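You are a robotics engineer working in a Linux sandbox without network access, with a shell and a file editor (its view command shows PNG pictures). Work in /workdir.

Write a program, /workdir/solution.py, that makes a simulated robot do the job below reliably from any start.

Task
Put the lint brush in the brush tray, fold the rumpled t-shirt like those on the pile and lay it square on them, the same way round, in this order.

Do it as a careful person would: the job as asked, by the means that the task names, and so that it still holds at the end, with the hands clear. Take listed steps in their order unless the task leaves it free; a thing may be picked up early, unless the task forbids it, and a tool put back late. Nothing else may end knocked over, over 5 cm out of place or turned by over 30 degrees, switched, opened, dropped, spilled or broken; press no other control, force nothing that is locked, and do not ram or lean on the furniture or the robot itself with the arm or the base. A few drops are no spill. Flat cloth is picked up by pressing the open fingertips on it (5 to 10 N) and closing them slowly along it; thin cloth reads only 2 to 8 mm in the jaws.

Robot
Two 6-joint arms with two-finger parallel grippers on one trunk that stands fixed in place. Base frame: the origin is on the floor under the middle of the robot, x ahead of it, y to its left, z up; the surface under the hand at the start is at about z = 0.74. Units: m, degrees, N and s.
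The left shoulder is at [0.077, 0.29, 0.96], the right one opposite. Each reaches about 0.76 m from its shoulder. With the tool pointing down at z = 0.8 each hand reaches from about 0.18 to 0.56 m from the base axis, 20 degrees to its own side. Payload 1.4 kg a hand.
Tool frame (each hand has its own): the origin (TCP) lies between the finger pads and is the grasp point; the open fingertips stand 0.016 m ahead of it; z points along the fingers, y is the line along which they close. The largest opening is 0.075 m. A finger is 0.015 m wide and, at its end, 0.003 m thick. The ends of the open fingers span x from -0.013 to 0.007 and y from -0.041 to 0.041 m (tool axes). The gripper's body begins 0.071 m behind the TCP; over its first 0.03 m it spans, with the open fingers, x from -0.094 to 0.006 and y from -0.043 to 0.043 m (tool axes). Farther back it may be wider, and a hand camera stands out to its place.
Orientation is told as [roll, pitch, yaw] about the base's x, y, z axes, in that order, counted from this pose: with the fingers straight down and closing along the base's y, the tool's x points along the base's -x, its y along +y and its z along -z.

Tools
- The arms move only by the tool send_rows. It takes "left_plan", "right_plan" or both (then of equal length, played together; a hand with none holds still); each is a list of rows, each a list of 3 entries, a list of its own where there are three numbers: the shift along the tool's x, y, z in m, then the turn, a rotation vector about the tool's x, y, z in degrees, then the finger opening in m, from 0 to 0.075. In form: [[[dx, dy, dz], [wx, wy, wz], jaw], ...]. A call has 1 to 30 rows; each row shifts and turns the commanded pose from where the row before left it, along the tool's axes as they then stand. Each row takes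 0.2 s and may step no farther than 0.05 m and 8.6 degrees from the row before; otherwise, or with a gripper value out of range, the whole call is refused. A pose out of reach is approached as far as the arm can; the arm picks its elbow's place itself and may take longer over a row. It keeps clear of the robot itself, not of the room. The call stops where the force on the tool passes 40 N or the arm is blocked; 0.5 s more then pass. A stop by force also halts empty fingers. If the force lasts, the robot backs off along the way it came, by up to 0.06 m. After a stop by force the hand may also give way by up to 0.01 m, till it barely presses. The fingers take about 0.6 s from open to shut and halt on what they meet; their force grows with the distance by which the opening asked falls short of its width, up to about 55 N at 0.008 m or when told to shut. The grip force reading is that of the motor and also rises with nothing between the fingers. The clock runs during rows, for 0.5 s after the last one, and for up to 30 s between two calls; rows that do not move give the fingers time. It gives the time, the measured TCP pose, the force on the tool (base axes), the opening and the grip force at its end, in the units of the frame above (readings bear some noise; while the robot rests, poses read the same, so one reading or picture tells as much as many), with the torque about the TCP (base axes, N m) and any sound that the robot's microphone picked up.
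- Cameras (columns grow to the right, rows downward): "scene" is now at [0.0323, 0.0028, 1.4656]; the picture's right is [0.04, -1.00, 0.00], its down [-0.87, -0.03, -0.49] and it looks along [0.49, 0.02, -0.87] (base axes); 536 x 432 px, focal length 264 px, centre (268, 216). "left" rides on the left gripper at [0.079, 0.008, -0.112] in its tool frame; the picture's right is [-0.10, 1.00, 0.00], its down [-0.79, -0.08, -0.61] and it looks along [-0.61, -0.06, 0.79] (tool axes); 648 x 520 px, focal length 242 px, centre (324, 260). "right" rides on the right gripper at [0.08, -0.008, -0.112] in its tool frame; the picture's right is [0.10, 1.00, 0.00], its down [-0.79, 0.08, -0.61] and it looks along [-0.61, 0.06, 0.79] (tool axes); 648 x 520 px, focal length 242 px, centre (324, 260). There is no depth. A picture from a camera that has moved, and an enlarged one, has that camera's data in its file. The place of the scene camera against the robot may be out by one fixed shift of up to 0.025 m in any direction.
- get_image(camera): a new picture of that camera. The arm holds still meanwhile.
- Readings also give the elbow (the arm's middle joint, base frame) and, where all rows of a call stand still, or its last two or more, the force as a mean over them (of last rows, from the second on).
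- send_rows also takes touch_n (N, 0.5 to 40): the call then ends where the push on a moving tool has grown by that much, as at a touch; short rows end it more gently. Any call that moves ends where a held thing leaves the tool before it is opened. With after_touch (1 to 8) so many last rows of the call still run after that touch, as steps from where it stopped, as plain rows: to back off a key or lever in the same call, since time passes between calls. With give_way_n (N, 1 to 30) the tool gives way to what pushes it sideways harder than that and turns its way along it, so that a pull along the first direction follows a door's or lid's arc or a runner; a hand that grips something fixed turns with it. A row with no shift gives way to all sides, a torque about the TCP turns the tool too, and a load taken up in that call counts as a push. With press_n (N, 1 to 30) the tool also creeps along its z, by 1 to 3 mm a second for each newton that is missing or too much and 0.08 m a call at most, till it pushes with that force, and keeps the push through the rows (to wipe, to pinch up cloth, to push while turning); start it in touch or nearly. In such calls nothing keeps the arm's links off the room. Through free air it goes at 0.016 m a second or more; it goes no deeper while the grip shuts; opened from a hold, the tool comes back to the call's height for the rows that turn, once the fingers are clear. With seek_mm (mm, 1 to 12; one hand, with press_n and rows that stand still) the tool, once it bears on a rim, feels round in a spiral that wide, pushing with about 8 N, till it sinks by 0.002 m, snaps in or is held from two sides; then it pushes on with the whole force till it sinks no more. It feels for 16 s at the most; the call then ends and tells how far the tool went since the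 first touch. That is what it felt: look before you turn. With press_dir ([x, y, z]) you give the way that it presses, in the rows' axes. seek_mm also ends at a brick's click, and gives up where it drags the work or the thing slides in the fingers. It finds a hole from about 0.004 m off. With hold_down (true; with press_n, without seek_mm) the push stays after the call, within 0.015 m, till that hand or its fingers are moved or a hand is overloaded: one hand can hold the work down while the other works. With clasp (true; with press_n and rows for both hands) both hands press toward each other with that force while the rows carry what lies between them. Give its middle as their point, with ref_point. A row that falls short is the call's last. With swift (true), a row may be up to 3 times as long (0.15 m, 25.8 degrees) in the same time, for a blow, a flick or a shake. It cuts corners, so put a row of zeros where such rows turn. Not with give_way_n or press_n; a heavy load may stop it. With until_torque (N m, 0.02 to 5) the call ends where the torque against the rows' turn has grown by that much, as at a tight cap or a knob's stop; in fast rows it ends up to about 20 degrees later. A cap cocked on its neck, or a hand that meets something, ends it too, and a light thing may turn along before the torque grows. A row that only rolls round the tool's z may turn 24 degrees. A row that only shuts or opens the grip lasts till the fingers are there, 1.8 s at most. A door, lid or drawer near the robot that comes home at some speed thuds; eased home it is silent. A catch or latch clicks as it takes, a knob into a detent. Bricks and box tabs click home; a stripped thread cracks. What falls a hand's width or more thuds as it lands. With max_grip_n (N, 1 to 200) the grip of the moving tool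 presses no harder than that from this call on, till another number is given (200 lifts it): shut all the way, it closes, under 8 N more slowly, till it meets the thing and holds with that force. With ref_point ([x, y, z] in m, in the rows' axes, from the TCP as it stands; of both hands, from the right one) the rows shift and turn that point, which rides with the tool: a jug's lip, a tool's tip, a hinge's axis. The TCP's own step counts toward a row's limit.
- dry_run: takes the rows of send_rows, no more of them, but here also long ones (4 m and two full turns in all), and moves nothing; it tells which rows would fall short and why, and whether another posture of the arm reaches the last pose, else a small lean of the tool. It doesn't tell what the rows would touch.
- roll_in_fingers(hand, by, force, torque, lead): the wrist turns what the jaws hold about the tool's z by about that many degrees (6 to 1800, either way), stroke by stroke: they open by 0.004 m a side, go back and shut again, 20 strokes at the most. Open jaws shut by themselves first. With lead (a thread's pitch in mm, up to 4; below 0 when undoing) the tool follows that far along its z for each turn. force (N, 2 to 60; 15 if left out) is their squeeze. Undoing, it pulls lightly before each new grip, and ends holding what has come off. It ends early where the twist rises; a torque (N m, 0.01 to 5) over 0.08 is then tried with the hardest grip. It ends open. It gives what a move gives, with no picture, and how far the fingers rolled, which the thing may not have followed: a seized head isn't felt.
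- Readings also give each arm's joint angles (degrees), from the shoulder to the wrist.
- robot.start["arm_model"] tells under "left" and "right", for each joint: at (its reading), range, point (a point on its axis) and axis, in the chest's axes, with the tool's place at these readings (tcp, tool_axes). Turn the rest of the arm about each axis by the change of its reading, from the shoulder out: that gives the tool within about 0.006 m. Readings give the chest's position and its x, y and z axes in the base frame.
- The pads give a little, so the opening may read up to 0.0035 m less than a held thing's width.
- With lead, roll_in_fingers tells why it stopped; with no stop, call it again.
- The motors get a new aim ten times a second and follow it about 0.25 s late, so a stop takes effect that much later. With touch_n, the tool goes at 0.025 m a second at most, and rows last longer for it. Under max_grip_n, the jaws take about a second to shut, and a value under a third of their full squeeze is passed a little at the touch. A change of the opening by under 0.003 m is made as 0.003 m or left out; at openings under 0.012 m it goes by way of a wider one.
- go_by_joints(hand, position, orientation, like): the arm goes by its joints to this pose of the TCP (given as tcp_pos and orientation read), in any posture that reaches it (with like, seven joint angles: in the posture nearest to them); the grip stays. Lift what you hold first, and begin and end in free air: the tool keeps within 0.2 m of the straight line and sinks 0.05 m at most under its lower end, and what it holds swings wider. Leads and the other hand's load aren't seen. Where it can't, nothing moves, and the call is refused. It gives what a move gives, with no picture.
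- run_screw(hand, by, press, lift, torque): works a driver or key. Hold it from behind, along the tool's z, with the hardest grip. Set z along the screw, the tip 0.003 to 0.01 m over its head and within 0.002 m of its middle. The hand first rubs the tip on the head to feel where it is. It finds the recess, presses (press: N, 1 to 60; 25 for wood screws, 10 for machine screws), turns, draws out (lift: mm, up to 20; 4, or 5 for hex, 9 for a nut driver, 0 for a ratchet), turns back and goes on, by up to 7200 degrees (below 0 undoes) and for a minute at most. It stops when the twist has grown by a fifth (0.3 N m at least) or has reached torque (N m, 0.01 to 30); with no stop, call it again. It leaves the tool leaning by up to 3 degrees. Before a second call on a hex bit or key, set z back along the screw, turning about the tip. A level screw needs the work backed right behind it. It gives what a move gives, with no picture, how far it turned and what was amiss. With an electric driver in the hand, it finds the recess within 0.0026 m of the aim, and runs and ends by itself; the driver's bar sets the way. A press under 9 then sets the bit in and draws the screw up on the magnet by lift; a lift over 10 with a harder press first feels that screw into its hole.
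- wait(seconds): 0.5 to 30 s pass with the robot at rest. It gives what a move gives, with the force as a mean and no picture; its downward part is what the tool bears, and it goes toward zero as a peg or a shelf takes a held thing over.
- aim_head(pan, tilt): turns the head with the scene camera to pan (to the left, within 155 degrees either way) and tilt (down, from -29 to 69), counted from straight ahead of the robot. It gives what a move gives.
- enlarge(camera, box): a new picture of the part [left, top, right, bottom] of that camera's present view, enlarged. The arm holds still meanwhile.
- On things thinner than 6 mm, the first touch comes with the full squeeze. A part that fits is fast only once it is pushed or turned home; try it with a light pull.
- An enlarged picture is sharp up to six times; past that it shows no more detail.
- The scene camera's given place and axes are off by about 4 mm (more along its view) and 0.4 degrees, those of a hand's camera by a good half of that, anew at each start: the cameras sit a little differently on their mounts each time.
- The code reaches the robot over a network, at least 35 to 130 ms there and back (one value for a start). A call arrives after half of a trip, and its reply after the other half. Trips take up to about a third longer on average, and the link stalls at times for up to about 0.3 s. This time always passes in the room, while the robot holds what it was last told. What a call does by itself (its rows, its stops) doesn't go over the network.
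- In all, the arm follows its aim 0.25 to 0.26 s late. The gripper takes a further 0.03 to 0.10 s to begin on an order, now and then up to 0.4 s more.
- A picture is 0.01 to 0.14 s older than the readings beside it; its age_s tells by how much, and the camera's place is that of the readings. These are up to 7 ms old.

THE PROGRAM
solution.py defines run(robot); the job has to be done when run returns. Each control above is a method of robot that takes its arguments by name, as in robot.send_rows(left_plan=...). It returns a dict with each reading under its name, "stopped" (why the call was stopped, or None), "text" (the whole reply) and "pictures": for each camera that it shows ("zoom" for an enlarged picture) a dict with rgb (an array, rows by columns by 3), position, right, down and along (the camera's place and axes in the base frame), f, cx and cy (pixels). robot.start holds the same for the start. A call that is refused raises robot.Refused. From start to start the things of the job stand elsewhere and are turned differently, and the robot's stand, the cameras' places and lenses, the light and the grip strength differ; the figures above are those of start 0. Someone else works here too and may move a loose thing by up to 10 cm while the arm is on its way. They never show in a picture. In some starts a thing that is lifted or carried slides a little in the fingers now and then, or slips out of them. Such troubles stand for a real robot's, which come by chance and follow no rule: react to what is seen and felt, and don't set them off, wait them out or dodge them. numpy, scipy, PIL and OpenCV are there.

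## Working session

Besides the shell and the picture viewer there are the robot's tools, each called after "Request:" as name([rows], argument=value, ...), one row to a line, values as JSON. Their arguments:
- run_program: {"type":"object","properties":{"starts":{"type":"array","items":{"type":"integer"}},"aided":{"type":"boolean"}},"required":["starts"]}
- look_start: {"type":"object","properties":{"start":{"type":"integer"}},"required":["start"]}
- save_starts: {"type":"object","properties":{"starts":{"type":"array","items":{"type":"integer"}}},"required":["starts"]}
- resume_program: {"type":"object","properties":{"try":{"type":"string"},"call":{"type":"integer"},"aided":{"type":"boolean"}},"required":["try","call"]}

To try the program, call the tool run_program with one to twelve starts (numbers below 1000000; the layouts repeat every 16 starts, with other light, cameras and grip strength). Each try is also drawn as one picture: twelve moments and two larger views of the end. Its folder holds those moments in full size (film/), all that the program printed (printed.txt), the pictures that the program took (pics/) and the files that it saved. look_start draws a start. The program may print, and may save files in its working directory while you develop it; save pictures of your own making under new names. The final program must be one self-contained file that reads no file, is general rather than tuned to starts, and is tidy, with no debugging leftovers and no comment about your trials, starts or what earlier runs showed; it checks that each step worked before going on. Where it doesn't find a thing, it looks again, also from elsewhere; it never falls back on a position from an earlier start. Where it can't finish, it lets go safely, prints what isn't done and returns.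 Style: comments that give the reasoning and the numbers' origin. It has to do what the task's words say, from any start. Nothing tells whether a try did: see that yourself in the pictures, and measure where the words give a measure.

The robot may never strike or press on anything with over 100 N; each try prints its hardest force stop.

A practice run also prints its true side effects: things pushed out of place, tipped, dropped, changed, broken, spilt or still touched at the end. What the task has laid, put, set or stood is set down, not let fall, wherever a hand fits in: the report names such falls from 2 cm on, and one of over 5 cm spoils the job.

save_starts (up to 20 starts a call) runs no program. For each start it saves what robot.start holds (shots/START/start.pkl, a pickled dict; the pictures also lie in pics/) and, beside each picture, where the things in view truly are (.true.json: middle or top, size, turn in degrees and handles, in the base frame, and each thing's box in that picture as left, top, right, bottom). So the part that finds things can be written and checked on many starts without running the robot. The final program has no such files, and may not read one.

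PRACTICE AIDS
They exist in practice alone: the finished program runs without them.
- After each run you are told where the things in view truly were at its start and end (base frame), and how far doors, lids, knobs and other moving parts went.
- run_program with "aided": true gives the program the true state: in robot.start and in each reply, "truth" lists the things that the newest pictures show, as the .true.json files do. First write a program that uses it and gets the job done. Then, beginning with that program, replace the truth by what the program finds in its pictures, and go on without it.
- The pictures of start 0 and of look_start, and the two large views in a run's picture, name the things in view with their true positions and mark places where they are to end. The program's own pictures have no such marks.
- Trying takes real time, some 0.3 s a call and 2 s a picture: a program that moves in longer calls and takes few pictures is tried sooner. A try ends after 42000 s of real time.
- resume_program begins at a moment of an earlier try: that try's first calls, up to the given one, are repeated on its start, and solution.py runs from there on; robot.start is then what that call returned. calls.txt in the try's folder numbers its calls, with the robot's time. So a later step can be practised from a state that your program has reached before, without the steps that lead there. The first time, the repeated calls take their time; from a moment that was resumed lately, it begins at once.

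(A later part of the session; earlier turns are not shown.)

```bash
cd /workdir; ls; ls dev; wc -l dev/*.py; cat solution.py
```

```text
dev
pics
runs
shots
solution.py
start0
view
__pycache__
base.py
brush.py
cloth.py
cloth_old.py
core.py
dbg.py
fake.py
kin.py
mont.py
motion.py
stage.py
t1.py
top.py
v.py
   79 dev/base.py
   53 dev/brush.py
  245 dev/cloth.py
  204 dev/cloth_old.py
  212 dev/core.py
   33 dev/dbg.py
   29 dev/fake.py
   46 dev/kin.py
   17 dev/mont.py
  137 dev/motion.py
   16 dev/stage.py
   18 dev/t1.py
   23 dev/top.py
   10 dev/v.py
 1122 total
import sys;sys.path.insert(0,'/workdir/dev')
from cloth import *
import dbg
def run(robot):
    robot=dbg.Spy(robot);b=Body(robot);dbg.restore(b,'/workdir/runs/010_start2/state_strip.pkl')
    inward=.03
    near,far=np.array([.293,.03]),np.array([.558,.028])
    pts={'left':near+[inward,0],'right':far-[inward+.012,0]}
    grips={'left':(pts['left'],attitude(0)),'right':(pts['right'],attitude(25,20,25))}
    b.hover(grips,.06);print(b.pinch(grips,.06,force=7),b.width('left'),b.width('right'))
    def put(L,R,z,yaw):
        out={}
        for h,p in(('left',L),('right',R)):
            tip=at(p,z)
            for lean in range(0,91,2):
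                A=attitude(yaw+25*(h=='right'),lean,b.reach[h].toward(tip))
                if b.reach[h].can(tip-TIP*A[:,2],A,.025) and lean>=(z-.92)*150: break
            out[h]=(tip-TIP*A[:,2],A,None)
        return out
    def run(st,step=.03):
        st=[put(*s) for s in st];ok=b.go({h:[s[h] for s in st] for h in HANDS},step=step)
        robot.get_image(camera='scene');robot.get_image(camera='left');robot.get_image(camera='right')
        return ok
    run([((.31,.08),(.53,.08),.82,0),((.30,.17),(.52,.14),.92,-8)])
    run([((.29,.28),(.495,.19),1.03,-22),((.30,.34),(.475,.2),1.14,-38)])
    run([((.36,.2),(.42,-.015),1.15,-75),((.42,.1),(.42,-.125),1.15,-90)])
    run([((.55,.1),(.55,-.125),1.15,-90),((.55,.1),(.55,-.125),1.11,-90),((.4,.1),(.4,-.125),.94,-90)])
    run([((.3,.1),(.3,-.125),.84,-90),((.225,.1),(.225,-.125),.76,-90)])
    release(b);b.park();look(b)
```

```bash
cd /workdir; cat dev/core.py dev/motion.py
```

```text
import cv2
import numpy as np
from scipy.spatial.transform import Rotation

HANDS = ("left", "right")
TABLE = 0.74
TIP = 0.016
DOWN = np.diag([-1.0, 1.0, -1.0])
UP = np.array([0.0, 0.0, 1.0])


class Trouble(Exception):
    pass


def unit(v):
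    v = np.asarray(v, float)
    return v / np.linalg.norm(v)


def heading(deg):
    return np.array([np.cos(np.radians(deg)), np.sin(np.radians(deg))])


def bearing(v):
    return float(np.degrees(np.arctan2(v[1], v[0])))


def wrap(deg, period=360.0):
    return (deg + period / 2) % period - period / 2


def at(xy, z):
    return np.array([xy[0], xy[1], z], float)


def spin(rotvec):
    return cv2.Rodrigues(np.asarray(rotvec, float))[0]


def attitude(yaw, lean=0.0, toward=0.0):
    """Fingers down, turned by yaw, then leaned so that they point toward a bearing."""
    dx, dy = heading(toward)
    return spin(np.radians(lean) * np.array([dy, -dx, 0.0])) @ spin(np.radians(yaw) * UP) @ DOWN


class Reach:
    """Closed-form joint angles of one arm, with its sizes taken from the robot's arm model."""

    def __init__(self, model, chest):
        point = np.array(model["point"]) + chest
        axes = np.array(model["tool_axes"]).T
        self.base = point[0, :2]
        self.shoulder = np.array([np.linalg.norm(point[1, :2] - self.base), point[1, 2]])
        self.upper = np.linalg.norm(point[3] - point[1])
        self.fore = np.linalg.norm(point[4] - point[3])
        wrist = point[6] + axes[:, 2] * ((point[5] - point[6]) @ axes[:, 2])
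        self.neck = np.linalg.norm(wrist - point[4])
        self.tool = axes.T @ (np.array(model["tcp"]) + chest - wrist)
        self.limit = np.array(model["range"])[4:]
        self.bend0 = model["at"][4] - wrap(self._slope(point[4] - point[3]) - self._slope(wrist - point[4], point[4] - point[3]))

    @staticmethod
    def _slope(v, outward=None):
        outward = unit((v if outward is None else outward)[:2])
        return bearing([v[:2] @ outward, v[2]])

    def solve(self, p, R):
        """Stretch left in the arm (m) and the three wrist angles."""
        wrist = p - R @ self.tool
        out = at(unit(wrist[:2] - self.base), 0)
        side = np.cross(UP, out)
        z = R[:, 2]
        u = unit([z @ out, z[2]])
        v = np.array([np.linalg.norm(wrist[:2] - self.base), wrist[2]]) - self.neck * u - self.shoulder
        d = np.linalg.norm(v)
        cos = (d * d + self.fore ** 2 - self.upper ** 2) / (2 * d * self.fore)
        fore = bearing(v) - np.degrees(np.arccos(np.clip(cos, -1, 1)))
        bend = wrap(fore - bearing(u) + self.bend0)
        swing = 90 + np.degrees(np.arcsin(np.clip(z @ side, -1, 1)))
        axis5 = -u[1] * out + u[0] * UP
        roll = np.degrees(np.arctan2(axis5 @ R[:, 1], -axis5 @ R[:, 0]))
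        return self.upper + self.fore - d, np.array([bend, swing, roll]), d

    def can(self, p, R, spare=0.012):
        slack, q, d = self.solve(p, R)
        return slack > spare and d > 0.13 and bool(np.all(q > self.limit[:, 0] + 4) and np.all(q < self.limit[:, 1] - 4))

    def toward(self, p):
        return bearing(p[:2] - self.base)

    def lean(self, p, yaw, most=90, spare=0.012):
        """Least outward lean at which the arm reaches p, or None."""
        for lean in np.arange(0, most + 1, 2.0):
            if self.can(p, attitude(yaw, lean, self.toward(p)), spare):
                return lean
        return None


def project(pic, points):
    d = np.asarray(points, float) - pic["position"]
    depth = d @ pic["along"]
    return np.stack([pic["cx"] + pic["f"] * (d @ pic["right"]) / depth,
                     pic["cy"] + pic["f"] * (d @ pic["down"]) / depth], -1)


class Plan:
    """The scene picture redrawn as seen from straight above, for things at height z."""
    CELL = 0.002

    def __init__(self, pic, z, area):
        self.pic, self.z = pic, z
        x0, x1, y0, y1 = area
        self.origin = np.array([x1, y1])
        rows, cols = np.mgrid[:round((x1 - x0) / self.CELL), :round((y1 - y0) / self.CELL)]
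        self.xy = self.origin - self.CELL * np.stack([rows, cols], -1)
        uv = project(pic, np.dstack([self.xy, np.full(rows.shape, z)])).astype(np.float32) - 0.5
        h, w = pic["rgb"].shape[:2]
        self.seen = (uv[..., 0] >= 0) & (uv[..., 0] <= w - 1) & (uv[..., 1] >= 0) & (uv[..., 1] <= h - 1)
        self.rgb = cv2.remap(np.ascontiguousarray(pic["rgb"]), uv[..., 0], uv[..., 1], cv2.INTER_LINEAR)
        rgb = cv2.GaussianBlur(self.rgb.astype(np.float32), (0, 0), 0.8) + 4
        grey = rgb.mean(-1)
        table = np.median(rgb[self.seen & (grey >= np.percentile(grey[self.seen], 70))], axis=0)
        r, g, b = np.moveaxis(np.log(rgb / table), -1, 0)
        self.light = np.exp((r + g + b) / 3)
        self.blueness = b - r
        self.redness = r - (g + b) / 2
        self.blue = self.seen & (b - r > 0.55) & (b - g > 0.15)
        self.red = self.seen & (self.redness > 0.55)

    def cell(self, xy):
        return (self.origin - np.asarray(xy)[..., :2]) / self.CELL

    def lift(self, xy, z):
        """Where a point drawn at xy really is if it lies at height z."""
        eye = np.asarray(self.pic["position"])
        return eye[:2] + (np.asarray(xy) - eye[:2]) * (eye[2] - z) / (eye[2] - self.z)


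def disc(radius):
    n = 2 * round(radius / Plan.CELL) + 1
    return cv2.getStructuringElement(cv2.MORPH_ELLIPSE, (n, n))


def opened(mask, radius):
    return cv2.morphologyEx(mask.astype(np.uint8), cv2.MORPH_OPEN, disc(radius)) > 0


def closed(mask, radius):
    return cv2.morphologyEx(mask.astype(np.uint8), cv2.MORPH_CLOSE, disc(radius)) > 0


def grown(mask, radius):
    return cv2.dilate(mask.astype(np.uint8), disc(radius)) > 0


def blobs(mask, least):
    n, labels, stats, _ = cv2.connectedComponentsWithStats(mask.astype(np.uint8))
    order = np.argsort(-stats[1:, cv2.CC_STAT_AREA]) + 1
    return [labels == i for i in order if stats[i, cv2.CC_STAT_AREA] * Plan.CELL ** 2 >= least]


def filled(mask):
    contours, _ = cv2.findContours(mask.astype(np.uint8), cv2.RETR_EXTERNAL, cv2.CHAIN_APPROX_NONE)
    return cv2.drawContours(np.zeros(mask.shape, np.uint8), contours, -1, 1, -1) > 0


def box_of(points):
    """Middle, bearing of the long side, length and width of the tightest rectangle."""
    middle, (a, b), angle = cv2.minAreaRect((points * 1000).astype(np.float32))
    if a < b:
        a, b, angle = b, a, angle + 90
    return np.array(middle) / 1000, wrap(angle, 180), a / 1000, b / 1000


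BRUSH_TOP = 0.025
BRUSH_LENGTH = 0.185
PAD_TO_MIDDLE = 0.044


def find_brush(plan):
    """Middle of the brush and the bearing from its handle to its head."""
    for pad in blobs(opened(plan.red, 0.004), 0.0008):
        centre, yaw, length, width = box_of(plan.xy[pad])
        if not (0.05 < length < 0.13 and width < 0.07):
            continue
        centre = plan.lift(centre, TABLE + BRUSH_TOP)
        dark = plan.seen & (plan.light < 0.42) & ~plan.blue & ~plan.red
        rel = plan.lift(plan.xy[dark], TABLE + BRUSH_TOP / 2) - centre
        far = np.linalg.norm(rel, axis=1)
        rel = rel[(far > 0.07) & (far < 0.14) & (np.abs(rel @ heading(yaw + 90)) < 0.03)]
        if len(rel) < 80:
            continue
        sides = rel @ heading(yaw) > 0
        yaw = bearing(-np.mean(rel[sides if sides.mean() > 0.5 else ~sides], axis=0))
        return centre - PAD_TO_MIDDLE * heading(yaw), yaw
    return None


TRAY_RIM = 0.024


def find_tray(plan):
    """Middle, bearing, length and width of the shallow grey tray."""
    around = cv2.GaussianBlur(cv2.dilate(cv2.medianBlur(plan.light, 5), np.ones((71, 71), np.uint8)), (0, 0), 10)
    dull = plan.seen & (plan.light < 0.72 * around) & ~grown(plan.blue, 0.004)
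    for blob in blobs(opened(filled(closed(dull, 0.004)), 0.012), 0.015):
        middle, yaw, length, width = box_of(plan.lift(plan.xy[blob], TABLE + TRAY_RIM / 2))
        full = blob.sum() * Plan.CELL ** 2 / (length * width)
        if 0.2 < length < 0.34 and 0.08 < width < 0.18 and full > 0.8 and abs(np.median(plan.redness[blob])) < 0.4:
            return middle, yaw, length, width
    return None
from core import *

OPEN = 0.075
WORK = (0.18, 0.94, -0.66, 0.49)


class Body:
    def __init__(self, robot):
        self.robot = robot
        self.peek = False
        self.now = robot.start
        self.reach = {h: Reach(robot.start["arm_model"][h], robot.start["chest position"]) for h in HANDS}
        self.aim = {h: self.pose(h) for h in HANDS}
        self.jaw = {h: min(OPEN, self.width(h)) for h in HANDS}

    def pose(self, hand):
        turn = Rotation.from_euler("xyz", self.now[hand + "_orientation"], degrees=True).as_matrix()
        return np.array(self.now[hand + "_tcp_pos"]), turn @ DOWN

    def width(self, hand):
        return self.now[hand + "_width"]

    def play(self, tracks, **options):
        count = len(next(iter(tracks.values())))
        for first in range(0, count, 30):
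            plans = {}
            for hand, track in tracks.items():
                p, R = self.aim[hand]
                rows = []
                for p2, R2, jaw in track[first:first + 30]:
                    turn = Rotation.from_matrix(R.T @ R2).as_rotvec(degrees=True)
                    rows.append([(R.T @ (p2 - p)).tolist(), turn.tolist(), float(np.clip(jaw, 0, OPEN))])
                    p, R = p2, R2
                plans[hand + "_plan"] = rows
            self.now = self.robot.send_rows(**plans, **options)
            short = any("out of reach" in key for key in self.now)
            for hand, track in tracks.items():
                p, R, self.jaw[hand] = track[first:first + 30][-1]
                self.aim[hand] = self.pose(hand) if self.now["stopped"] or short else (p, R)
            if self.now["stopped"] or short:
                return False
        return True

    def tracks(self, ways, step=0.045, turn=8.0, rest=0):
        """Rows through each hand's waypoints (position, attitude, jaw; None keeps the value)."""
        last = {h: (*self.aim[h], self.jaw[h]) for h in ways}
        tracks = {h: [] for h in ways}
        for k in range(len(next(iter(ways.values())))):
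            goal = {h: [old if new is None else new for new, old in zip(ways[h][k], last[h])] for h in ways}
            spins = {h: Rotation.from_matrix(last[h][1].T @ goal[h][1]).as_rotvec() for h in ways}
            size = step[k] if isinstance(step, list) else step
            n = max(max(np.linalg.norm(goal[h][0] - last[h][0]) / size, np.degrees(np.linalg.norm(spins[h])) / turn) for h in ways)
            n = max(1, int(np.ceil(n - 1e-6)))
            for h in ways:
                p, R, jaw = last[h]
                tracks[h] += [(p + (goal[h][0] - p) * s, R @ spin(spins[h] * s), jaw + (goal[h][2] - jaw) * s)
                              for s in np.arange(1, n + 1) / n]
                last[h] = tracks[h][-1]
        return {h: track + track[-1:] * rest for h, track in tracks.items()}

    def go(self, ways, step=0.045, turn=8.0, rest=0, **options):
        ways = {h: way if isinstance(way, list) else [way] for h, way in ways.items()}
        return self.play(self.tracks(ways, step, turn, rest), **options)

    def settle(self, goals, within=0.003, tries=3):
        """The soft joints stop short of the aim; shift the aim by what is missing."""
        for _ in range(tries):
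            miss = {h: goal - self.pose(h)[0] for h, goal in goals.items()}
            if max(np.abs(m).max() for m in miss.values()) < within:
                break
            if not self.go({h: (self.aim[h][0] + np.clip(0.8 * m, -0.015, 0.015), None, None) for h, m in miss.items()}, rest=1):
                break

    def jaws(self, hands, openings, **options):
        return self.play({h: [(*self.aim[h], jaw) for jaw in openings] for h in hands}, **options)

    def facing(self, hand, p, yaw, least=0.0, most=90.0):
        """Attitude with this yaw, leaned outward only as far as reaching p needs."""
        reach = self.reach[hand]
        lean = reach.lean(p, yaw, most)
        return attitude(yaw, max(least, most if lean is None else lean), reach.toward(p))

    def spot(self, hand, p, yaw, jaw=None, least=0.0):
        p = np.asarray(p, float)
        return p, self.facing(hand, p, yaw, least), jaw

    def must(self, ways, **how):
        if not self.go(ways, **how):
            raise Trouble(self.now["stopped"] or "a pose was out of reach")

    def park(self, hands=HANDS):
        homes = {"left": (np.array([0.2, 0.33, 1.02]), attitude(0, 15), OPEN),
                 "right": (np.array([0.18, -0.48, 1.0]), attitude(-50, 10, -50), OPEN)}
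        self.go({h: [(homes[h][0] + [0.1, 0, -0.02], *homes[h][1:]), homes[h]] for h in hands})

    def hover(self, grips, opening, z=0.8):
        """Bring the hands over their spots, well clear of the platform that the arms stand on."""
        ways = {}
        for h, (xy, R) in grips.items():
            p = self.aim[h][0]
            yaw = bearing(R[:2, 1]) - 90
            ways[h] = [(np.array([max(p[0], 0.3), p[1], p[2]]), None, opening),
                       self.spot(h, [max(xy[0] - 0.02, 0.27), xy[1], z + 0.09], yaw), (at(xy, z), R, None)]
        self.must(ways)

    def picture(self, area=WORK):
        """Enlarged scene picture that just covers an area of the table."""
        corners = [(x, y, TABLE) for x in area[:2] for y in area[2:]]
        uv = project(self.view, corners)
        h, w = self.view["rgb"].shape[:2]
        box = np.r_[np.clip(uv.min(0) - 4, 0, [w, h]), np.clip(uv.max(0) + 4, 0, [w, h])]
        pic = self.robot.enlarge(camera="scene", box=[int(v) for v in box])["pictures"]["zoom"]
        return dict(pic, position=pic["position"] + np.array([0.004, 0.001, -0.013]))

    def face_table(self):
        self.now = self.robot.aim_head(pan=-3, tilt=57)
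        self.view = self.robot.get_image(camera="scene")["pictures"]["scene"]

    def pinch(self, grips, opening=0.04, surface=TABLE, force=6):
        """grips: hand -> (xy, attitude); the hands are already above. Returns the hands that got nothing."""
        ways = {}
        for h, (xy, R) in grips.items():
            tip = at(xy, surface + 0.003 + abs(R[2, 1]) * opening / 2)
            ways[h] = [(tip - TIP * R[:, 2] + 0.015 * UP, R, opening), (tip - TIP * R[:, 2] - 0.005 * UP, R, opening)]
        self.go(ways, step=[0.04, 0.015])
        down = unit(sum(-R[2] for _, R in grips.values()))
        jaws = [opening] * 4 + list(np.linspace(opening, 0.014, 4)[1:]) + [0] * 3
        self.play({h: [(self.aim[h][0] - 0.0002 * (i + 1) * UP, self.aim[h][1], jaw) for i, jaw in enumerate(jaws)] for h in grips},
                  press_n=force, press_dir=down.tolist(), max_grip_n=35)
        self.rise(grips)
        return [h for h in grips if self.width(h) < 0.001]

    def rise(self, hands, height=0.03):
        """Lift off after pressing; the press has crept the aim downward, so read its height anew."""
        self.go({h: (self.aim[h][0] + (0.025 + height) * UP, None, 0) for h in hands}, step=0.03)
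        for h in hands:
            self.aim[h][0][2] = self.pose(h)[0][2] + 0.002
```

```bash
cd /workdir; cat dev/cloth.py dev/brush.py dev/dbg.py
```

```text
from brush import *

PILE_TOP = TABLE + 0.04


def outline(plan, mask):
    contours, _ = cv2.findContours(mask.astype(np.uint8), cv2.RETR_EXTERNAL, cv2.CHAIN_APPROX_NONE)
    c = max(contours, key=len)[:, 0]
    return plan.xy[c[:, 1], c[:, 0]]


def find_pile(plan):
    parts = blobs(opened(filled(plan.blue), 0.008), 0.04)
    def fullness(blob):
        _, _, a, b = box_of(plan.xy[blob])
        return blob.sum() * Plan.CELL ** 2 / (a * b)
    return max(parts, key=fullness)


def shirt_mask(plan, pile):
    return filled(blobs(opened(closed(plan.blue, 0.002) & ~grown(pile, 0.006), 0.004), 0.02)[0])


def find_collar(edge, toward):
    """The two collar points: ends of the hull's side that spans the neck hollow."""
    hull = np.sort(cv2.convexHull(np.round(edge * 1000).astype(np.int32), returnPoints=False)[:, 0])
    centre = edge.mean(0)
    best = None
    for i, j in zip(hull, np.roll(hull, -1)):
        a, b = edge[i], edge[j]
        span = np.linalg.norm(b - a)
        if not 0.12 < span < 0.21:
            continue
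        out = unit([b[1] - a[1], a[0] - b[0]])
        out *= np.sign(out @ (a - centre))
        between = edge[i:j] if i < j else np.r_[edge[i:], edge[:j]]
        depth = ((a - between) @ out).max()
        if 0.008 < depth < 0.05 and out @ toward > 0.7 and (best is None or out @ toward > best[0]):
            best = out @ toward, a, b, out
    return best and best[1:]


def ends_of_line(plan, mask, point, direction):
    s = np.arange(-0.8, 0.8, 0.001)
    pts = point + s[:, None] * direction
    rc = np.round(plan.cell(pts)).astype(int)
    ok = (rc >= 0).all(1) & (rc < mask.shape).all(1)
    inside = pts[ok][mask[rc[ok, 0], rc[ok, 1]]]
    return inside[0], inside[-1]


def fit_line(points):
    vx, vy, x, y = cv2.fitLine(points.astype(np.float32) * 1000, cv2.DIST_HUBER, 2, 0.01, 0.01)[:, 0]
    return np.array([x, y]) / 1000, np.array([vx, vy], float)


def walk(edge, start, end):
    """The outline from one of its points to another, the short way round."""
    n = len(edge)
    step = 1 if (end - start) % n < n / 2 else -1
    return edge[(start + step * np.arange((step * (end - start)) % n + 1)) % n]


def peaks(edge, reach=12):
    """How far each point of the outline stands out from the chord between its neighbours."""
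    before, after = np.roll(edge, reach, 0), np.roll(edge, -reach, 0)
    chord = after - before
    normal = np.c_[chord[:, 1], -chord[:, 0]] / np.maximum(np.linalg.norm(chord, axis=1), 1e-6)[:, None]
    normal *= np.sign(np.sum(normal * (edge - edge.mean(0))))
    return np.sum((edge - before) * normal, 1)


def far_side(edge):
    tip, corner = (int(np.argmax(edge @ d)) for d in ([1, 0.5], [1, -1]))
    side = walk(edge, corner, tip)
    seam = side[np.linalg.norm(side - side[0], axis=1) < 0.33][10:]
    point, axis = fit_line(seam)
    axis *= np.sign(axis[1])
    across = np.array([axis[1], -axis[0]])
    inward, up = ((edge - side[0]) @ np.c_[-across, axis]).T
    score = np.where((inward > 0.1) & (inward < 0.26) & (up > 0.5), peaks(edge) + 0.1 * up - 0.02 * inward, -1)
    k = int(np.argmax(score))
    top = walk(edge, k, tip)
    return dict(tip=edge[tip], corner=side[0], point=point, axis=axis, across=across, top=top, collar=edge[k], sharp=peaks(edge)[k],
                inward=inward[k], up=up[k], bent=np.abs((seam - point) @ across).max())


def take(body, spots, opening=0.04):
    """spots: hand -> (xy, yaw, inward). Pinch there; a hand that gets nothing tries again farther in."""
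    todo = list(spots)
    for attempt in range(3):
        grips = {}
        for h in todo:
            xy, yaw, inward = spots[h]
            xy = xy + 0.008 * attempt * np.asarray(inward)
            grips[h] = xy, body.facing(h, at(xy, 0.79), yaw)
        if attempt:
            body.must({h: (at(xy, 0.8), R, opening) for h, (xy, R) in grips.items()})
        else:
            body.hover(grips, opening)
            if body.peek:
                for h in todo:
                    body.robot.get_image(camera=h)
        todo = body.pinch(grips, opening, force=6 + 2 * attempt)
        if not todo:
            return
    raise Trouble("the fingers got no cloth")


class Line:
    """The shirt held along y between both hands, as on a clothes line."""
    YAW = {"left": -90, "right": 90}

    def __init__(self, body, span, left=0.385):
        self.body, self.span, self.left = body, span, left

    def move(self, path, step=0.04, rest=0):
        body, ys = self.body, {"left": self.left, "right": self.left - self.span}
        ways = {h: [] for h in HANDS}
        for x, z in path:
            for h in HANDS:
                tip = np.array([x, ys[h], z])
                for lean in range(0, 91, 2):
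                    R = attitude(self.YAW[h], lean, 0)
                    if lean >= (z - 0.95) * 220 and body.reach[h].can(tip - TIP * R[:, 2], R, 0.015):
                        break
                ways[h].append((tip - TIP * R[:, 2], R, None))
        self.last = path[-1]
        body.must(ways, step=step, rest=rest)

    def measured(self):
        return self.body.pose("left")[0][1] - self.body.pose("right")[0][1]

    def tighten(self, lag):
        """Draw the hands apart till the cloth holds them back by this much."""
        for _ in range(4):
            behind = self.span - self.measured()
            self.body.robot.log('span', round(self.span, 3), round(behind, 3))
            if behind > max(lag, 0.018) - 0.003:
                break
            self.span += max(0.02, lag - behind + 0.005)
            self.move([self.last], step=0.02, rest=1)
        self.span = self.measured() + lag


def release(body, hands=HANDS, opening=0.025):
    ways = {}
    for h in hands:
        p, R = body.aim[h]
        ways[h] = [(p + 0.0005 * UP, R, opening), (p + 0.001 * UP, R, opening), (p + 0.04 * UP, R, opening), (p + 0.09 * UP, R, opening)]
    body.go(ways, step=[0.02, 0.02, 0.02, 0.05])


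def spread(body, pile, inset=0.025, from_tip=0.13, lag=0.008, top=1.33):
    plan = look(body)
    mask = shirt_mask(plan, pile)
    edge = outline(plan, mask)
    corner = edge[np.argmax(edge @ [-1, 1])]
    tip = edge[np.argmax(edge @ [0.6, 1])]
    H = ends_of_line(plan, mask, corner - [0, inset], np.array([1.0, 0]))[0] + [0.015, 0]
    L = plan.lift(ends_of_line(plan, mask, tip - [0, from_tip], np.array([1.0, 0]))[1], TABLE + 0.015) - [0.022, 0]
    body.robot.log('spread', H, L)
    take(body, {"left": (L, -110, (-1, 0))}, 0.05)
    body.must({"left": [body.spot("left", [0.55, 0.2, 0.86], -90), body.spot("left", [0.52, 0.33, 0.86], -90)]})
    take(body, {"right": (H, 90, (1, -1))})
    body.must({"left": (np.array([0.5, 0.37, 1.0]), attitude(-90, 30), None), "right": (np.array([0.38, -0.06, 1.0]), attitude(90, 30, 10), None)})
    line = Line(body, 0.54)
    line.move([(0.5, 1.12), (0.52, top)], rest=1)
    line.tighten(lag)
    body.robot.get_image(camera="scene")
    line.move([(0.58, top - 0.02), (0.63, 1.24), (0.55, 1.14), (0.3, 0.9), (0.24, 0.85), (0.24, 0.77)])
    release(body)
    body.park()


def fold_sides(body, pile, width=0.286, hang=0.285, bulge=0.3, pull=0.0, inward=0.02, lag=0.03, flap=0.105):
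    plan = look(body)
    mask = shirt_mask(plan, pile)
    edge = outline(plan, mask)
    f = far_side(edge)
    axis, across = f["axis"], f["across"]
    hem, _ = ends_of_line(plan, mask, f["point"] - across * flap, axis)
    shoulder = f["top"][np.argmax((f["top"] - f["collar"]) @ across > 0.063)]
    pts = {"left": shoulder - inward * axis, "right": hem + inward * axis}
    body.robot.log('fold', f["collar"], *np.round([f["sharp"], f["inward"], f["up"], f["bent"], bearing(axis)], 3), hem, shoulder)
    turn = bearing(axis) - 90
    body.peek = True
    take(body, {"left": (pts["left"], turn - 90, -axis), "right": (pts["right"], turn + 90, axis)})
    body.peek = False
    line = Line(body, np.linalg.norm(pts["left"] - pts["right"]) + 0.02)
    near = 0.26
    line.move([(0.53, 0.93), (0.55, 1.1), (0.53, 1.3)], rest=1)
    line.tighten(lag)
    body.robot.get_image(camera="scene")
    line.move([(0.5, 1.25), (0.3, TABLE + hang + 0.02), (near, TABLE + hang)], step=0.03)
    run = width - 0.015 + pull
    path = []
    for t in np.linspace(0, 1, 9)[1:]:
        chord = np.array([t, 1 - t])
        q = chord + bulge * (unit(chord) - chord)
        path.append((near + run * q[0], TABLE + 0.008 + (hang - 0.008) * q[1]))
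    line.move(path, step=0.03)
    line.span = line.measured()
    line.move(path[-1:])
    release(body)
    body.park()


def stack(body, pile, pile_box, length=0.365, inward=0.018, reach_x=0.49, swing=0.045, dip=0.0, extra=0.015):
    plan = look(body)
    mask = shirt_mask(plan, pile)
    edge = outline(plan, mask)
    middle, yaw, _, _ = box_of(edge)
    axis = heading(yaw) * np.sign(heading(yaw)[1])
    across = np.array([axis[1], -axis[0]])
    top = np.percentile((edge - middle) @ axis, 99)
    near, far = ends_of_line(plan, mask, middle + axis * (top - length - 0.008), across)
    pts = {"left": near + inward * across, "right": far - inward * across}
    body.robot.log('stack', near, far, bearing(across))
    yaw = bearing(across)
    take(body, {"left": (pts["left"], yaw, across), "right": (pts["right"], yaw + 15, -across)})
    span = np.linalg.norm(pts["left"] - pts["right"]) + extra
    def pair(mid, z, yaw, tilt=0):
        out = {}
        for h, sign in (("left", -1), ("right", 1)):
            tip = at(np.array(mid) + sign * span / 2 * heading(yaw), z)
            for lean in range(0, 91, 2):
                R = spin(np.radians(tilt) * np.array([0, 1.0, 0])) @ attitude(yaw + 15 * (h == "right"), lean, body.reach[h].toward(tip))
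                if all(body.reach[h].can(tip - TIP * R[:, 2] + dz * UP, R, 0.004) for dz in (0, 0.09 if z < 0.85 else 0)) and lean >= (z - 0.92) * 150:
                    break
            out[h] = (tip - TIP * R[:, 2], R, None)
        return out
    def run(stops, step):
        stops = [pair(*s) for s in stops]
        return body.must({h: [s[h] for s in stops] for h in HANDS}, step=step)
    mid = (pts["left"] + pts["right"]) / 2
    (px, py), x0 = pile_box
    high = PILE_TOP + length + 0.015
    run([(mid + [0.01, 0], 0.88, yaw - 5), (mid + [0.02, -0.03], 1.03, -30), ((0.42, -0.05), 1.13, -60), ((0.42, -0.2), high, -90), ((0.40, py), high, -90)], 0.04)
    body.robot.get_image(camera="scene")
    body.robot.get_image(camera="right")
    run([((reach_x, py), high - 0.015, -90), ((reach_x, py), high - 0.04 - dip, -90), ((0.42, py), 1.0 - dip, -90), ((0.3, py), 0.89, -90), ((0.23, py), 0.83, -90, 10), ((x0 + 0.01, py), PILE_TOP + 0.02, -90, 20)], [swing, 0.04, 0.035, 0.035, 0.03, 0.02])
    release(body)
    body.go({"left": body.spot("left", [0.3, 0.0, 0.98], -45)})
    body.park()
from motion import *

GRIP_BACK = 0.034


def look(body, z=TABLE + 0.005, area=WORK):
    return Plan(body.picture(area), z, area)


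def grip_brush(body, hand, middle, yaw, tool_yaw):
    spot = at(middle - GRIP_BACK * heading(yaw), TABLE + TIP + 0.003)
    R = body.facing(hand, spot + 0.04 * UP, tool_yaw)
    spot = spot + 0.5 * 0.05 * abs(R[2, 1]) * UP
    body.go({hand: [body.spot(hand, spot + 0.15 * UP, tool_yaw, 0.06), (spot + 0.04 * UP, R, 0.06), (spot, R, 0.06)]}, step=[0.045, 0.04, 0.015])
    body.settle({hand: spot})
    body.jaws([hand], [0, 0], max_grip_n=30)
    return spot, R


def stow_brush(body):
    plan = look(body)
    middle, yaw = find_brush(plan)
    tray = find_tray(plan)
    spot, R = grip_brush(body, "left", middle, yaw, yaw)
    relay, relay_yaw = np.array([0.305, 0.215]), -5.0
    goal = at(relay - GRIP_BACK * heading(relay_yaw), spot[2])
    R2 = spin(np.radians(relay_yaw - yaw) * UP) @ R
    body.go({"left": [(spot + 0.04 * UP, R, None), (goal + 0.04 * UP, R2, None), (goal, R2, None)]}, step=[0.02, 0.04, 0.012])
    body.jaws(["left"], [0.06])
    body.go({"left": [(goal + 0.1 * UP, R2, None), (np.array([0.3, 0.35, 1.04]), attitude(0, 20), OPEN)]})
    middle, yaw = find_brush(look(body))
    body.go({"right": (np.array([0.3, -0.1, 0.95]), attitude(20), None)})
    spot, R = grip_brush(body, "right", middle, yaw, yaw)
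    centre, tray_yaw, _, _ = tray
    best = None
    for head in (tray_yaw, tray_yaw + 180, tray_yaw - 8, tray_yaw + 172):
        goal = at(centre - GRIP_BACK * heading(head) - [0.014, 0], TABLE + 0.03)
        out = head + 90 if heading(head + 90) @ (centre - body.reach["right"].base) > 0 else head - 90
        out += 0.5 * wrap(body.reach["right"].toward(centre) - out)
        for lean in range(0, 56, 2):
            R2 = attitude(head, lean, out)
            if body.reach["right"].can(goal + 0.04 * UP, R2, 0.008):
                if best is None or lean < best[0]:
                    best = lean, goal, R2, head
                break
    lean, goal, R2, head = best
    body.note = best
    body.go({"right": [(spot + 0.1 * UP, body.facing("right", spot + 0.1 * UP, yaw), None), (np.array([0.45, -0.1, 0.9]), attitude(wrap(head) / 2 , 15, 20), None),
                       (goal + [-0.05, 0, 0.09], R2, None), (goal + 0.04 * UP, R2, None)]}, step=[0.025, 0.045, 0.045, 0.03])
    body.go({"right": (goal - 0.005 * UP, R2, None)}, step=0.01)
    body.jaws(["right"], [0.045], max_grip_n=200)
    body.go({"right": [(goal - 0.05 * R2[:, 2] + 0.02 * UP, R2, None), (goal - 0.12 * R2[:, 2] + 0.05 * UP, R2, None)]}, step=[0.02, 0.045])
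    body.park()
import sys,time,pickle,json,numpy as np
class Spy:
    """logs every call to log.txt"""
    def __init__(s,robot):
        s._r=robot;s.Refused=robot.Refused;s.start=dict(robot.start);s.n=0;s.t0=time.time();s.truth=robot.start.get('truth')
        s.f=open('log.txt','w',buffering=1)
        if 'arm_model' not in s.start: s.start['arm_model']=pickle.load(open('/workdir/shots/0/start.pkl','rb'))['arm_model']
        s.body=None
    def log(s,*a): print(*a,file=s.f)
    def shirt(s):
        for t in s.truth or []:
            if t['name']=='cleanroom t-shirt': return t
    def __getattr__(s,name):
        fn=getattr(s._r,name)
        def call(**kw):
            r=fn(**kw);s.n+=1
            if r.get('truth'): s.truth=r['truth']
            o={k:(len(v) if 'plan' in k else v) for k,v in kw.items()}
            s.log(f'#{s.n} {name} {o} t={r.get("clock")} real={time.time()-s.t0:.0f}',*(['STOP',r['stopped']] if r.get('stopped') else []),*[f'!!{k}: {v}' for k,v in r.items() if 'reach' in k or 'sound' in k or 'short' in k])
            if name=='send_rows':
                for h in('left','right'):
                    if h+'_plan' in kw: s.log('     ',h[0],r[h+'_tcp_pos'],r[h+'_orientation'],'F',r[h+'_wrist_force'],'w',r[h+'_width'],'g',r[h+'_gripper_force'])
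            if name in('enlarge','get_image') and kw['camera']=='scene' and r.get('truth') and s.shirt():
                t=s.shirt();s.log('      shirt',t.get('own_corners'),'neck',t.get('neck'),'open',t.get('lies_open'),'top',t.get('top_z'),{k:v for k,v in t.items() if k not in('own_corners','neck','lies_open','top_z','corners','box','name','centre')})
            return r
        return call
def which(robot):
    import os
    return int(os.getcwd().split('start')[-1].split('_')[0])
def state(body,tag):
    pickle.dump(dict(aim=body.aim,jaw=body.jaw,view=body.view,n=body.robot.n),open(f'state_{tag}.pkl','wb'));body.robot.log('== state',tag,'after call',body.robot.n)
def restore(body,path):
    d=pickle.load(open(path,'rb'));body.aim=d['aim'];body.jaw=d['jaw'];body.view=d['view']
```

Request:
resume_program(try="010_start2", call=61, aided=true)

```text
start 2: the program crashed; ended at 137 s after 1 calls; force stops 0; side effects: none; picture: runs/011_start2/film.png
truly, at the start (base frame, m): lint brush middle [0.332, 0.304, 0.752], turned -35.0 degrees; brush tray top [0.738, -0.373, 0.744], turned -80.0 degrees; cleanroom t-shirt middle [0.451, -0.041, 0.754], its own corners (two of the hem, then the upper outer ends) [[0.212, 0.164, 0.742], [0.201, -0.19, 0.764], [0.577, -0.237, 0.743], [0.594, 0.231, 0.747]], the middle of its top edge [0.597, -0.049, 0.77], 44% lying open; folded cleanroom t-shirt middle [0.367, -0.396, 0.769], turned -89.0 degrees; folded cleanroom t-shirt middle [0.385, -0.403, 0.749], turned -91.0 degrees
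truly, at the end (base frame, m): lint brush middle [0.729, -0.387, 0.756], turned -76.0 degrees; brush tray top [0.729, -0.372, 0.744], turned -79.0 degrees; cleanroom t-shirt middle [0.429, 0.104, 0.748], its own corners (two of the hem, then the upper outer ends) [[0.362, -0.248, 0.742], [0.513, -0.236, 0.742], [0.438, 0.285, 0.748], [0.519, 0.247, 0.741]], the middle of its top edge [0.397, 0.407, 0.742], 51% lying open; folded cleanroom t-shirt middle [0.367, -0.396, 0.769], turned -89.0 degrees; folded cleanroom t-shirt middle [0.385, -0.403, 0.749], turned -91.0 degrees; brush tray middle [0.729, -0.372, 0.752], turned -79.0 degrees
Traceback (most recent call last):
  File "solution.py", line 10, in run
    b.hover(grips,.06);print(b.pinch(grips,.06,force=7),b.width('left'),b.width('right'))
    ~~~~~~~^^^^^^^^^^^
  File "/workdir/dev/motion.py", line 104, in hover
    self.must(ways)
    ~~~~~~~~~^^^^^^
  File "/workdir/dev/motion.py", line 89, in must
    raise Trouble(self.now["stopped"] or "a pose was out of reach")
core.Trouble: stopped in row 16 (left hand): the arm was blocked (arm near the other arm); the commanded pose is now the measured one
```

View /workdir/start0/pics/000_scene.png

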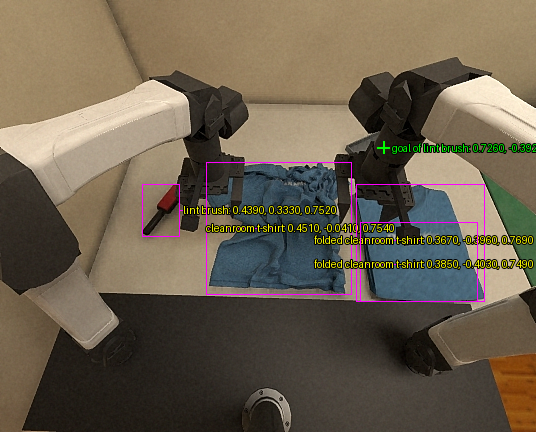

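```bash
cd /workdir; ls runs/010_start2 runs/010_start2/pics | head -60; cat runs/011_start2/log.txt; cat dev/v.py dev/stage.py dev/fake.py; cat shots/0/pics/*scene*.true.json 2>/dev/null | head -c 3000
```

```text
runs/010_start2:
calls.txt
film
film.png
log.txt
pics
printed.txt
solution.py
state_brush.pkl
state_flat.pkl
state_strip.pkl

runs/010_start2/pics:
000_left.json
000_left.png
000_right.json
000_right.png
000_scene.json
000_scene.png
003_scene.json
003_scene.png
004_zoom.json
004_zoom.png
005_zoom.json
005_zoom.png
014_zoom.json
014_zoom.png
030_zoom.json
030_zoom.png
047_scene.json
047_scene.png
053_zoom.json
053_zoom.png
056_left.json
056_left.png
057_right.json
057_right.png
073_scene.json
073_scene.png
081_zoom.json
081_zoom.png
#1 send_rows {'left_plan': 19, 'right_plan': 19} t=137.1 real=2 STOP stopped in row 16 (left hand): the arm was blocked (arm near the other arm); the commanded pose is now the measured one !!left hand out of reach, approached as far as the arm can: row 16 (row 16: the arm would meet the other arm; short by 0.018 m and 1.0 degrees) !!right hand out of reach, approached as far as the arm can: row 16 (row 16: the arm would meet the other arm; short by 0.033 m and 5.0 degrees)
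      l [0.3033, 0.0742, 0.9173] [0.3, -1.7, -0.2] F [3.9, -4.3, 0.1] w 0.0604 g 0.1
      r [0.4679, -0.0492, 0.9106] [4.6, -20.7, 12.9] F [4.6, 3.2, 0.1] w 0.0599 g 0.1
"""v.py out cols res file... : top views for scene pictures"""
import sys,glob
from top import *
from mont import mont
fs=sys.argv[4:];ims=[]
for f in fs:
    p=loadpic(f)
    if 'zoom' in f or 'scene' in f: p['position']=p['position']+[.004,.001,-.013]
    ims.append(top(p,res=float(sys.argv[3]),xr=(.14,.9),yr=(-.62,.52)))
mont(ims,sys.argv[1],int(sys.argv[2]),1,[f.replace('runs/','').replace('/pics','') for f in fs])
"""stage.py run stage... : log lines of the named stages, compact"""
import sys,re,glob
run=sys.argv[1];want=sys.argv[2].split(',');starts=sys.argv[3:]
for d in sorted(glob.glob(f'runs/{run}_start*')):
    if starts and d.split('start')[-1] not in starts: continue
    txt=open(d+'/log.txt').read();parts=re.split(r'== state (\w+).*\n',txt);print('=====',d)
    for body,name in zip(parts[::2],parts[1::2]+['rest']):
        if name not in want: continue
        out=[]
        for l in body.split('\n'):
            if re.match(r'#\d+ (get_image|enlarge)',l) or l.strip().startswith('shirt') or not l: continue
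            l=re.sub(r"\{'(left|right)_plan': (\d+)(, 'right_plan': \d+)?",r'\2',l);l=re.sub(r" real=\d+|'press_dir': \[.*?\], |'|send_rows|\}| hand out of reach, approached as far as the arm can","",l)
            l=re.sub(r'(\.\d{3})\d+',r'\1',l);l=re.sub(r'\[([-\d]+)\.\d, ([-\d]+)\.\d, ([-\d]+)\.\d\]',r'[\1 \2 \3]',l).replace('0.','.').replace(',','')
            if l.startswith('  '): out[-1]+=' |'+l.strip()
            else: out.append(l)
        print('\n'.join(out))
"""dry run of the solution against saved pictures: checks code paths and reach"""
import sys,pickle,glob,numpy as np,os
from top import loadpic
from core import *
class Fake:
    Refused=RuntimeError
    def __init__(s,zooms):
        s.start=pickle.load(open('/workdir/shots/1/start.pkl','rb'));s.now=dict(s.start);s.now.pop('pictures');s.zooms=list(zooms);s.t=0
        s.reach={h:Reach(s.start['arm_model'][h],s.start['chest position']) for h in HANDS}
    def send_rows(s,**kw):
        r=dict(s.now)
        for h in HANDS:
            if h+'_plan' not in kw: continue
            p=np.array(r[h+'_tcp_pos']);R=Rotation.from_euler('xyz',r[h+'_orientation'],degrees=True).as_matrix()@DOWN
            for i,(d,w,j) in enumerate(kw[h+'_plan']):
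                k=3 if kw.get('swift') else 1
                assert np.linalg.norm(d)<=.05*k and np.linalg.norm(w)<=8.6*k,(d,w)
                p=p+R@d;R=R@spin(np.radians(w))
                sl,q,dd=s.reach[h].solve(p,R)
                if sl<.001 or dd<.1 or (np.abs(q-[0,90,0])>[87,87,117]).any(): print('UNREACH call',s.t,h,i,np.round(p,3),round(sl,3),np.round(q),round(dd,2))
            r[h+'_tcp_pos']=list(np.round(p,5));r[h+'_orientation']=list(Rotation.from_matrix(R@DOWN).as_euler('xyz',degrees=True));r[h+'_width']=max(j,.004);n=i+1
        s.t+=1;r['clock']=round(r['clock']+.2*n+.6,1);s.now=r;return r
    def aim_head(s,**k): return s.now
    def get_image(s,camera): return {'pictures':{camera:loadpic('/workdir/runs/007_start1/pics/003_scene.png') if camera=='scene' else s.start['pictures'][camera]}}
    def enlarge(s,**k): return {'pictures':{'zoom':loadpic(s.zooms.pop(0) if len(s.zooms)>1 else s.zooms[0])}}
if __name__=='__main__':
    os.makedirs('/tmp/f_start0',exist_ok=True);zs=[os.path.abspath(z) for z in sys.argv[1:]];os.chdir('/tmp/f_start0')
    import runpy
    runpy.run_path('/workdir/solution.py')['run'](Fake(zs))
{"time_s": 0.0, "things": [{"name": "lint brush", "centre": [0.439, 0.333, 0.752], "size": [0.185, 0.048, 0.025], "yaw": -24.0, "tilt": 0, "foot_top_z": [0.74, 0.765], "box": [142, 184, 179, 236]}, {"name": "brush tray", "top": [0.726, -0.392, 0.744], "size": [0.25, 0.1], "yaw": -59.0}, {"name": "cleanroom t-shirt", "centre": [0.451, -0.041, 0.754], "corners": [[0.212, 0.164, 0.742], [0.196, -0.188, 0.774], [0.568, -0.246, 0.744], [0.594, 0.231, 0.747]], "top_z": 0.792, "own_corners": [[0.212, 0.164, 0.742], [0.201, -0.19, 0.764], [0.577, -0.237, 0.743], [0.594, 0.231, 0.747]], "lies_open": 0.44, "neck": [0.597, -0.049, 0.77], "box": [206, 162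, 351, 294]}, {"name": "folded cleanroom t-shirt", "centre": [0.367, -0.396, 0.769], "size": [0.286, 0.372, 0.02], "yaw": -89.0, "tilt": 0, "foot_top_z": [0.76, 0.779], "box": [356, 184, 484, 301]}, {"name": "folded cleanroom t-shirt", "centre": [0.385, -0.403, 0.749], "size": [0.286, 0.372, 0.02], "yaw": -91.0, "tilt": 0, "foot_top_z": [0.736, 0.762], "box": [360, 222, 477, 301]}]}
```

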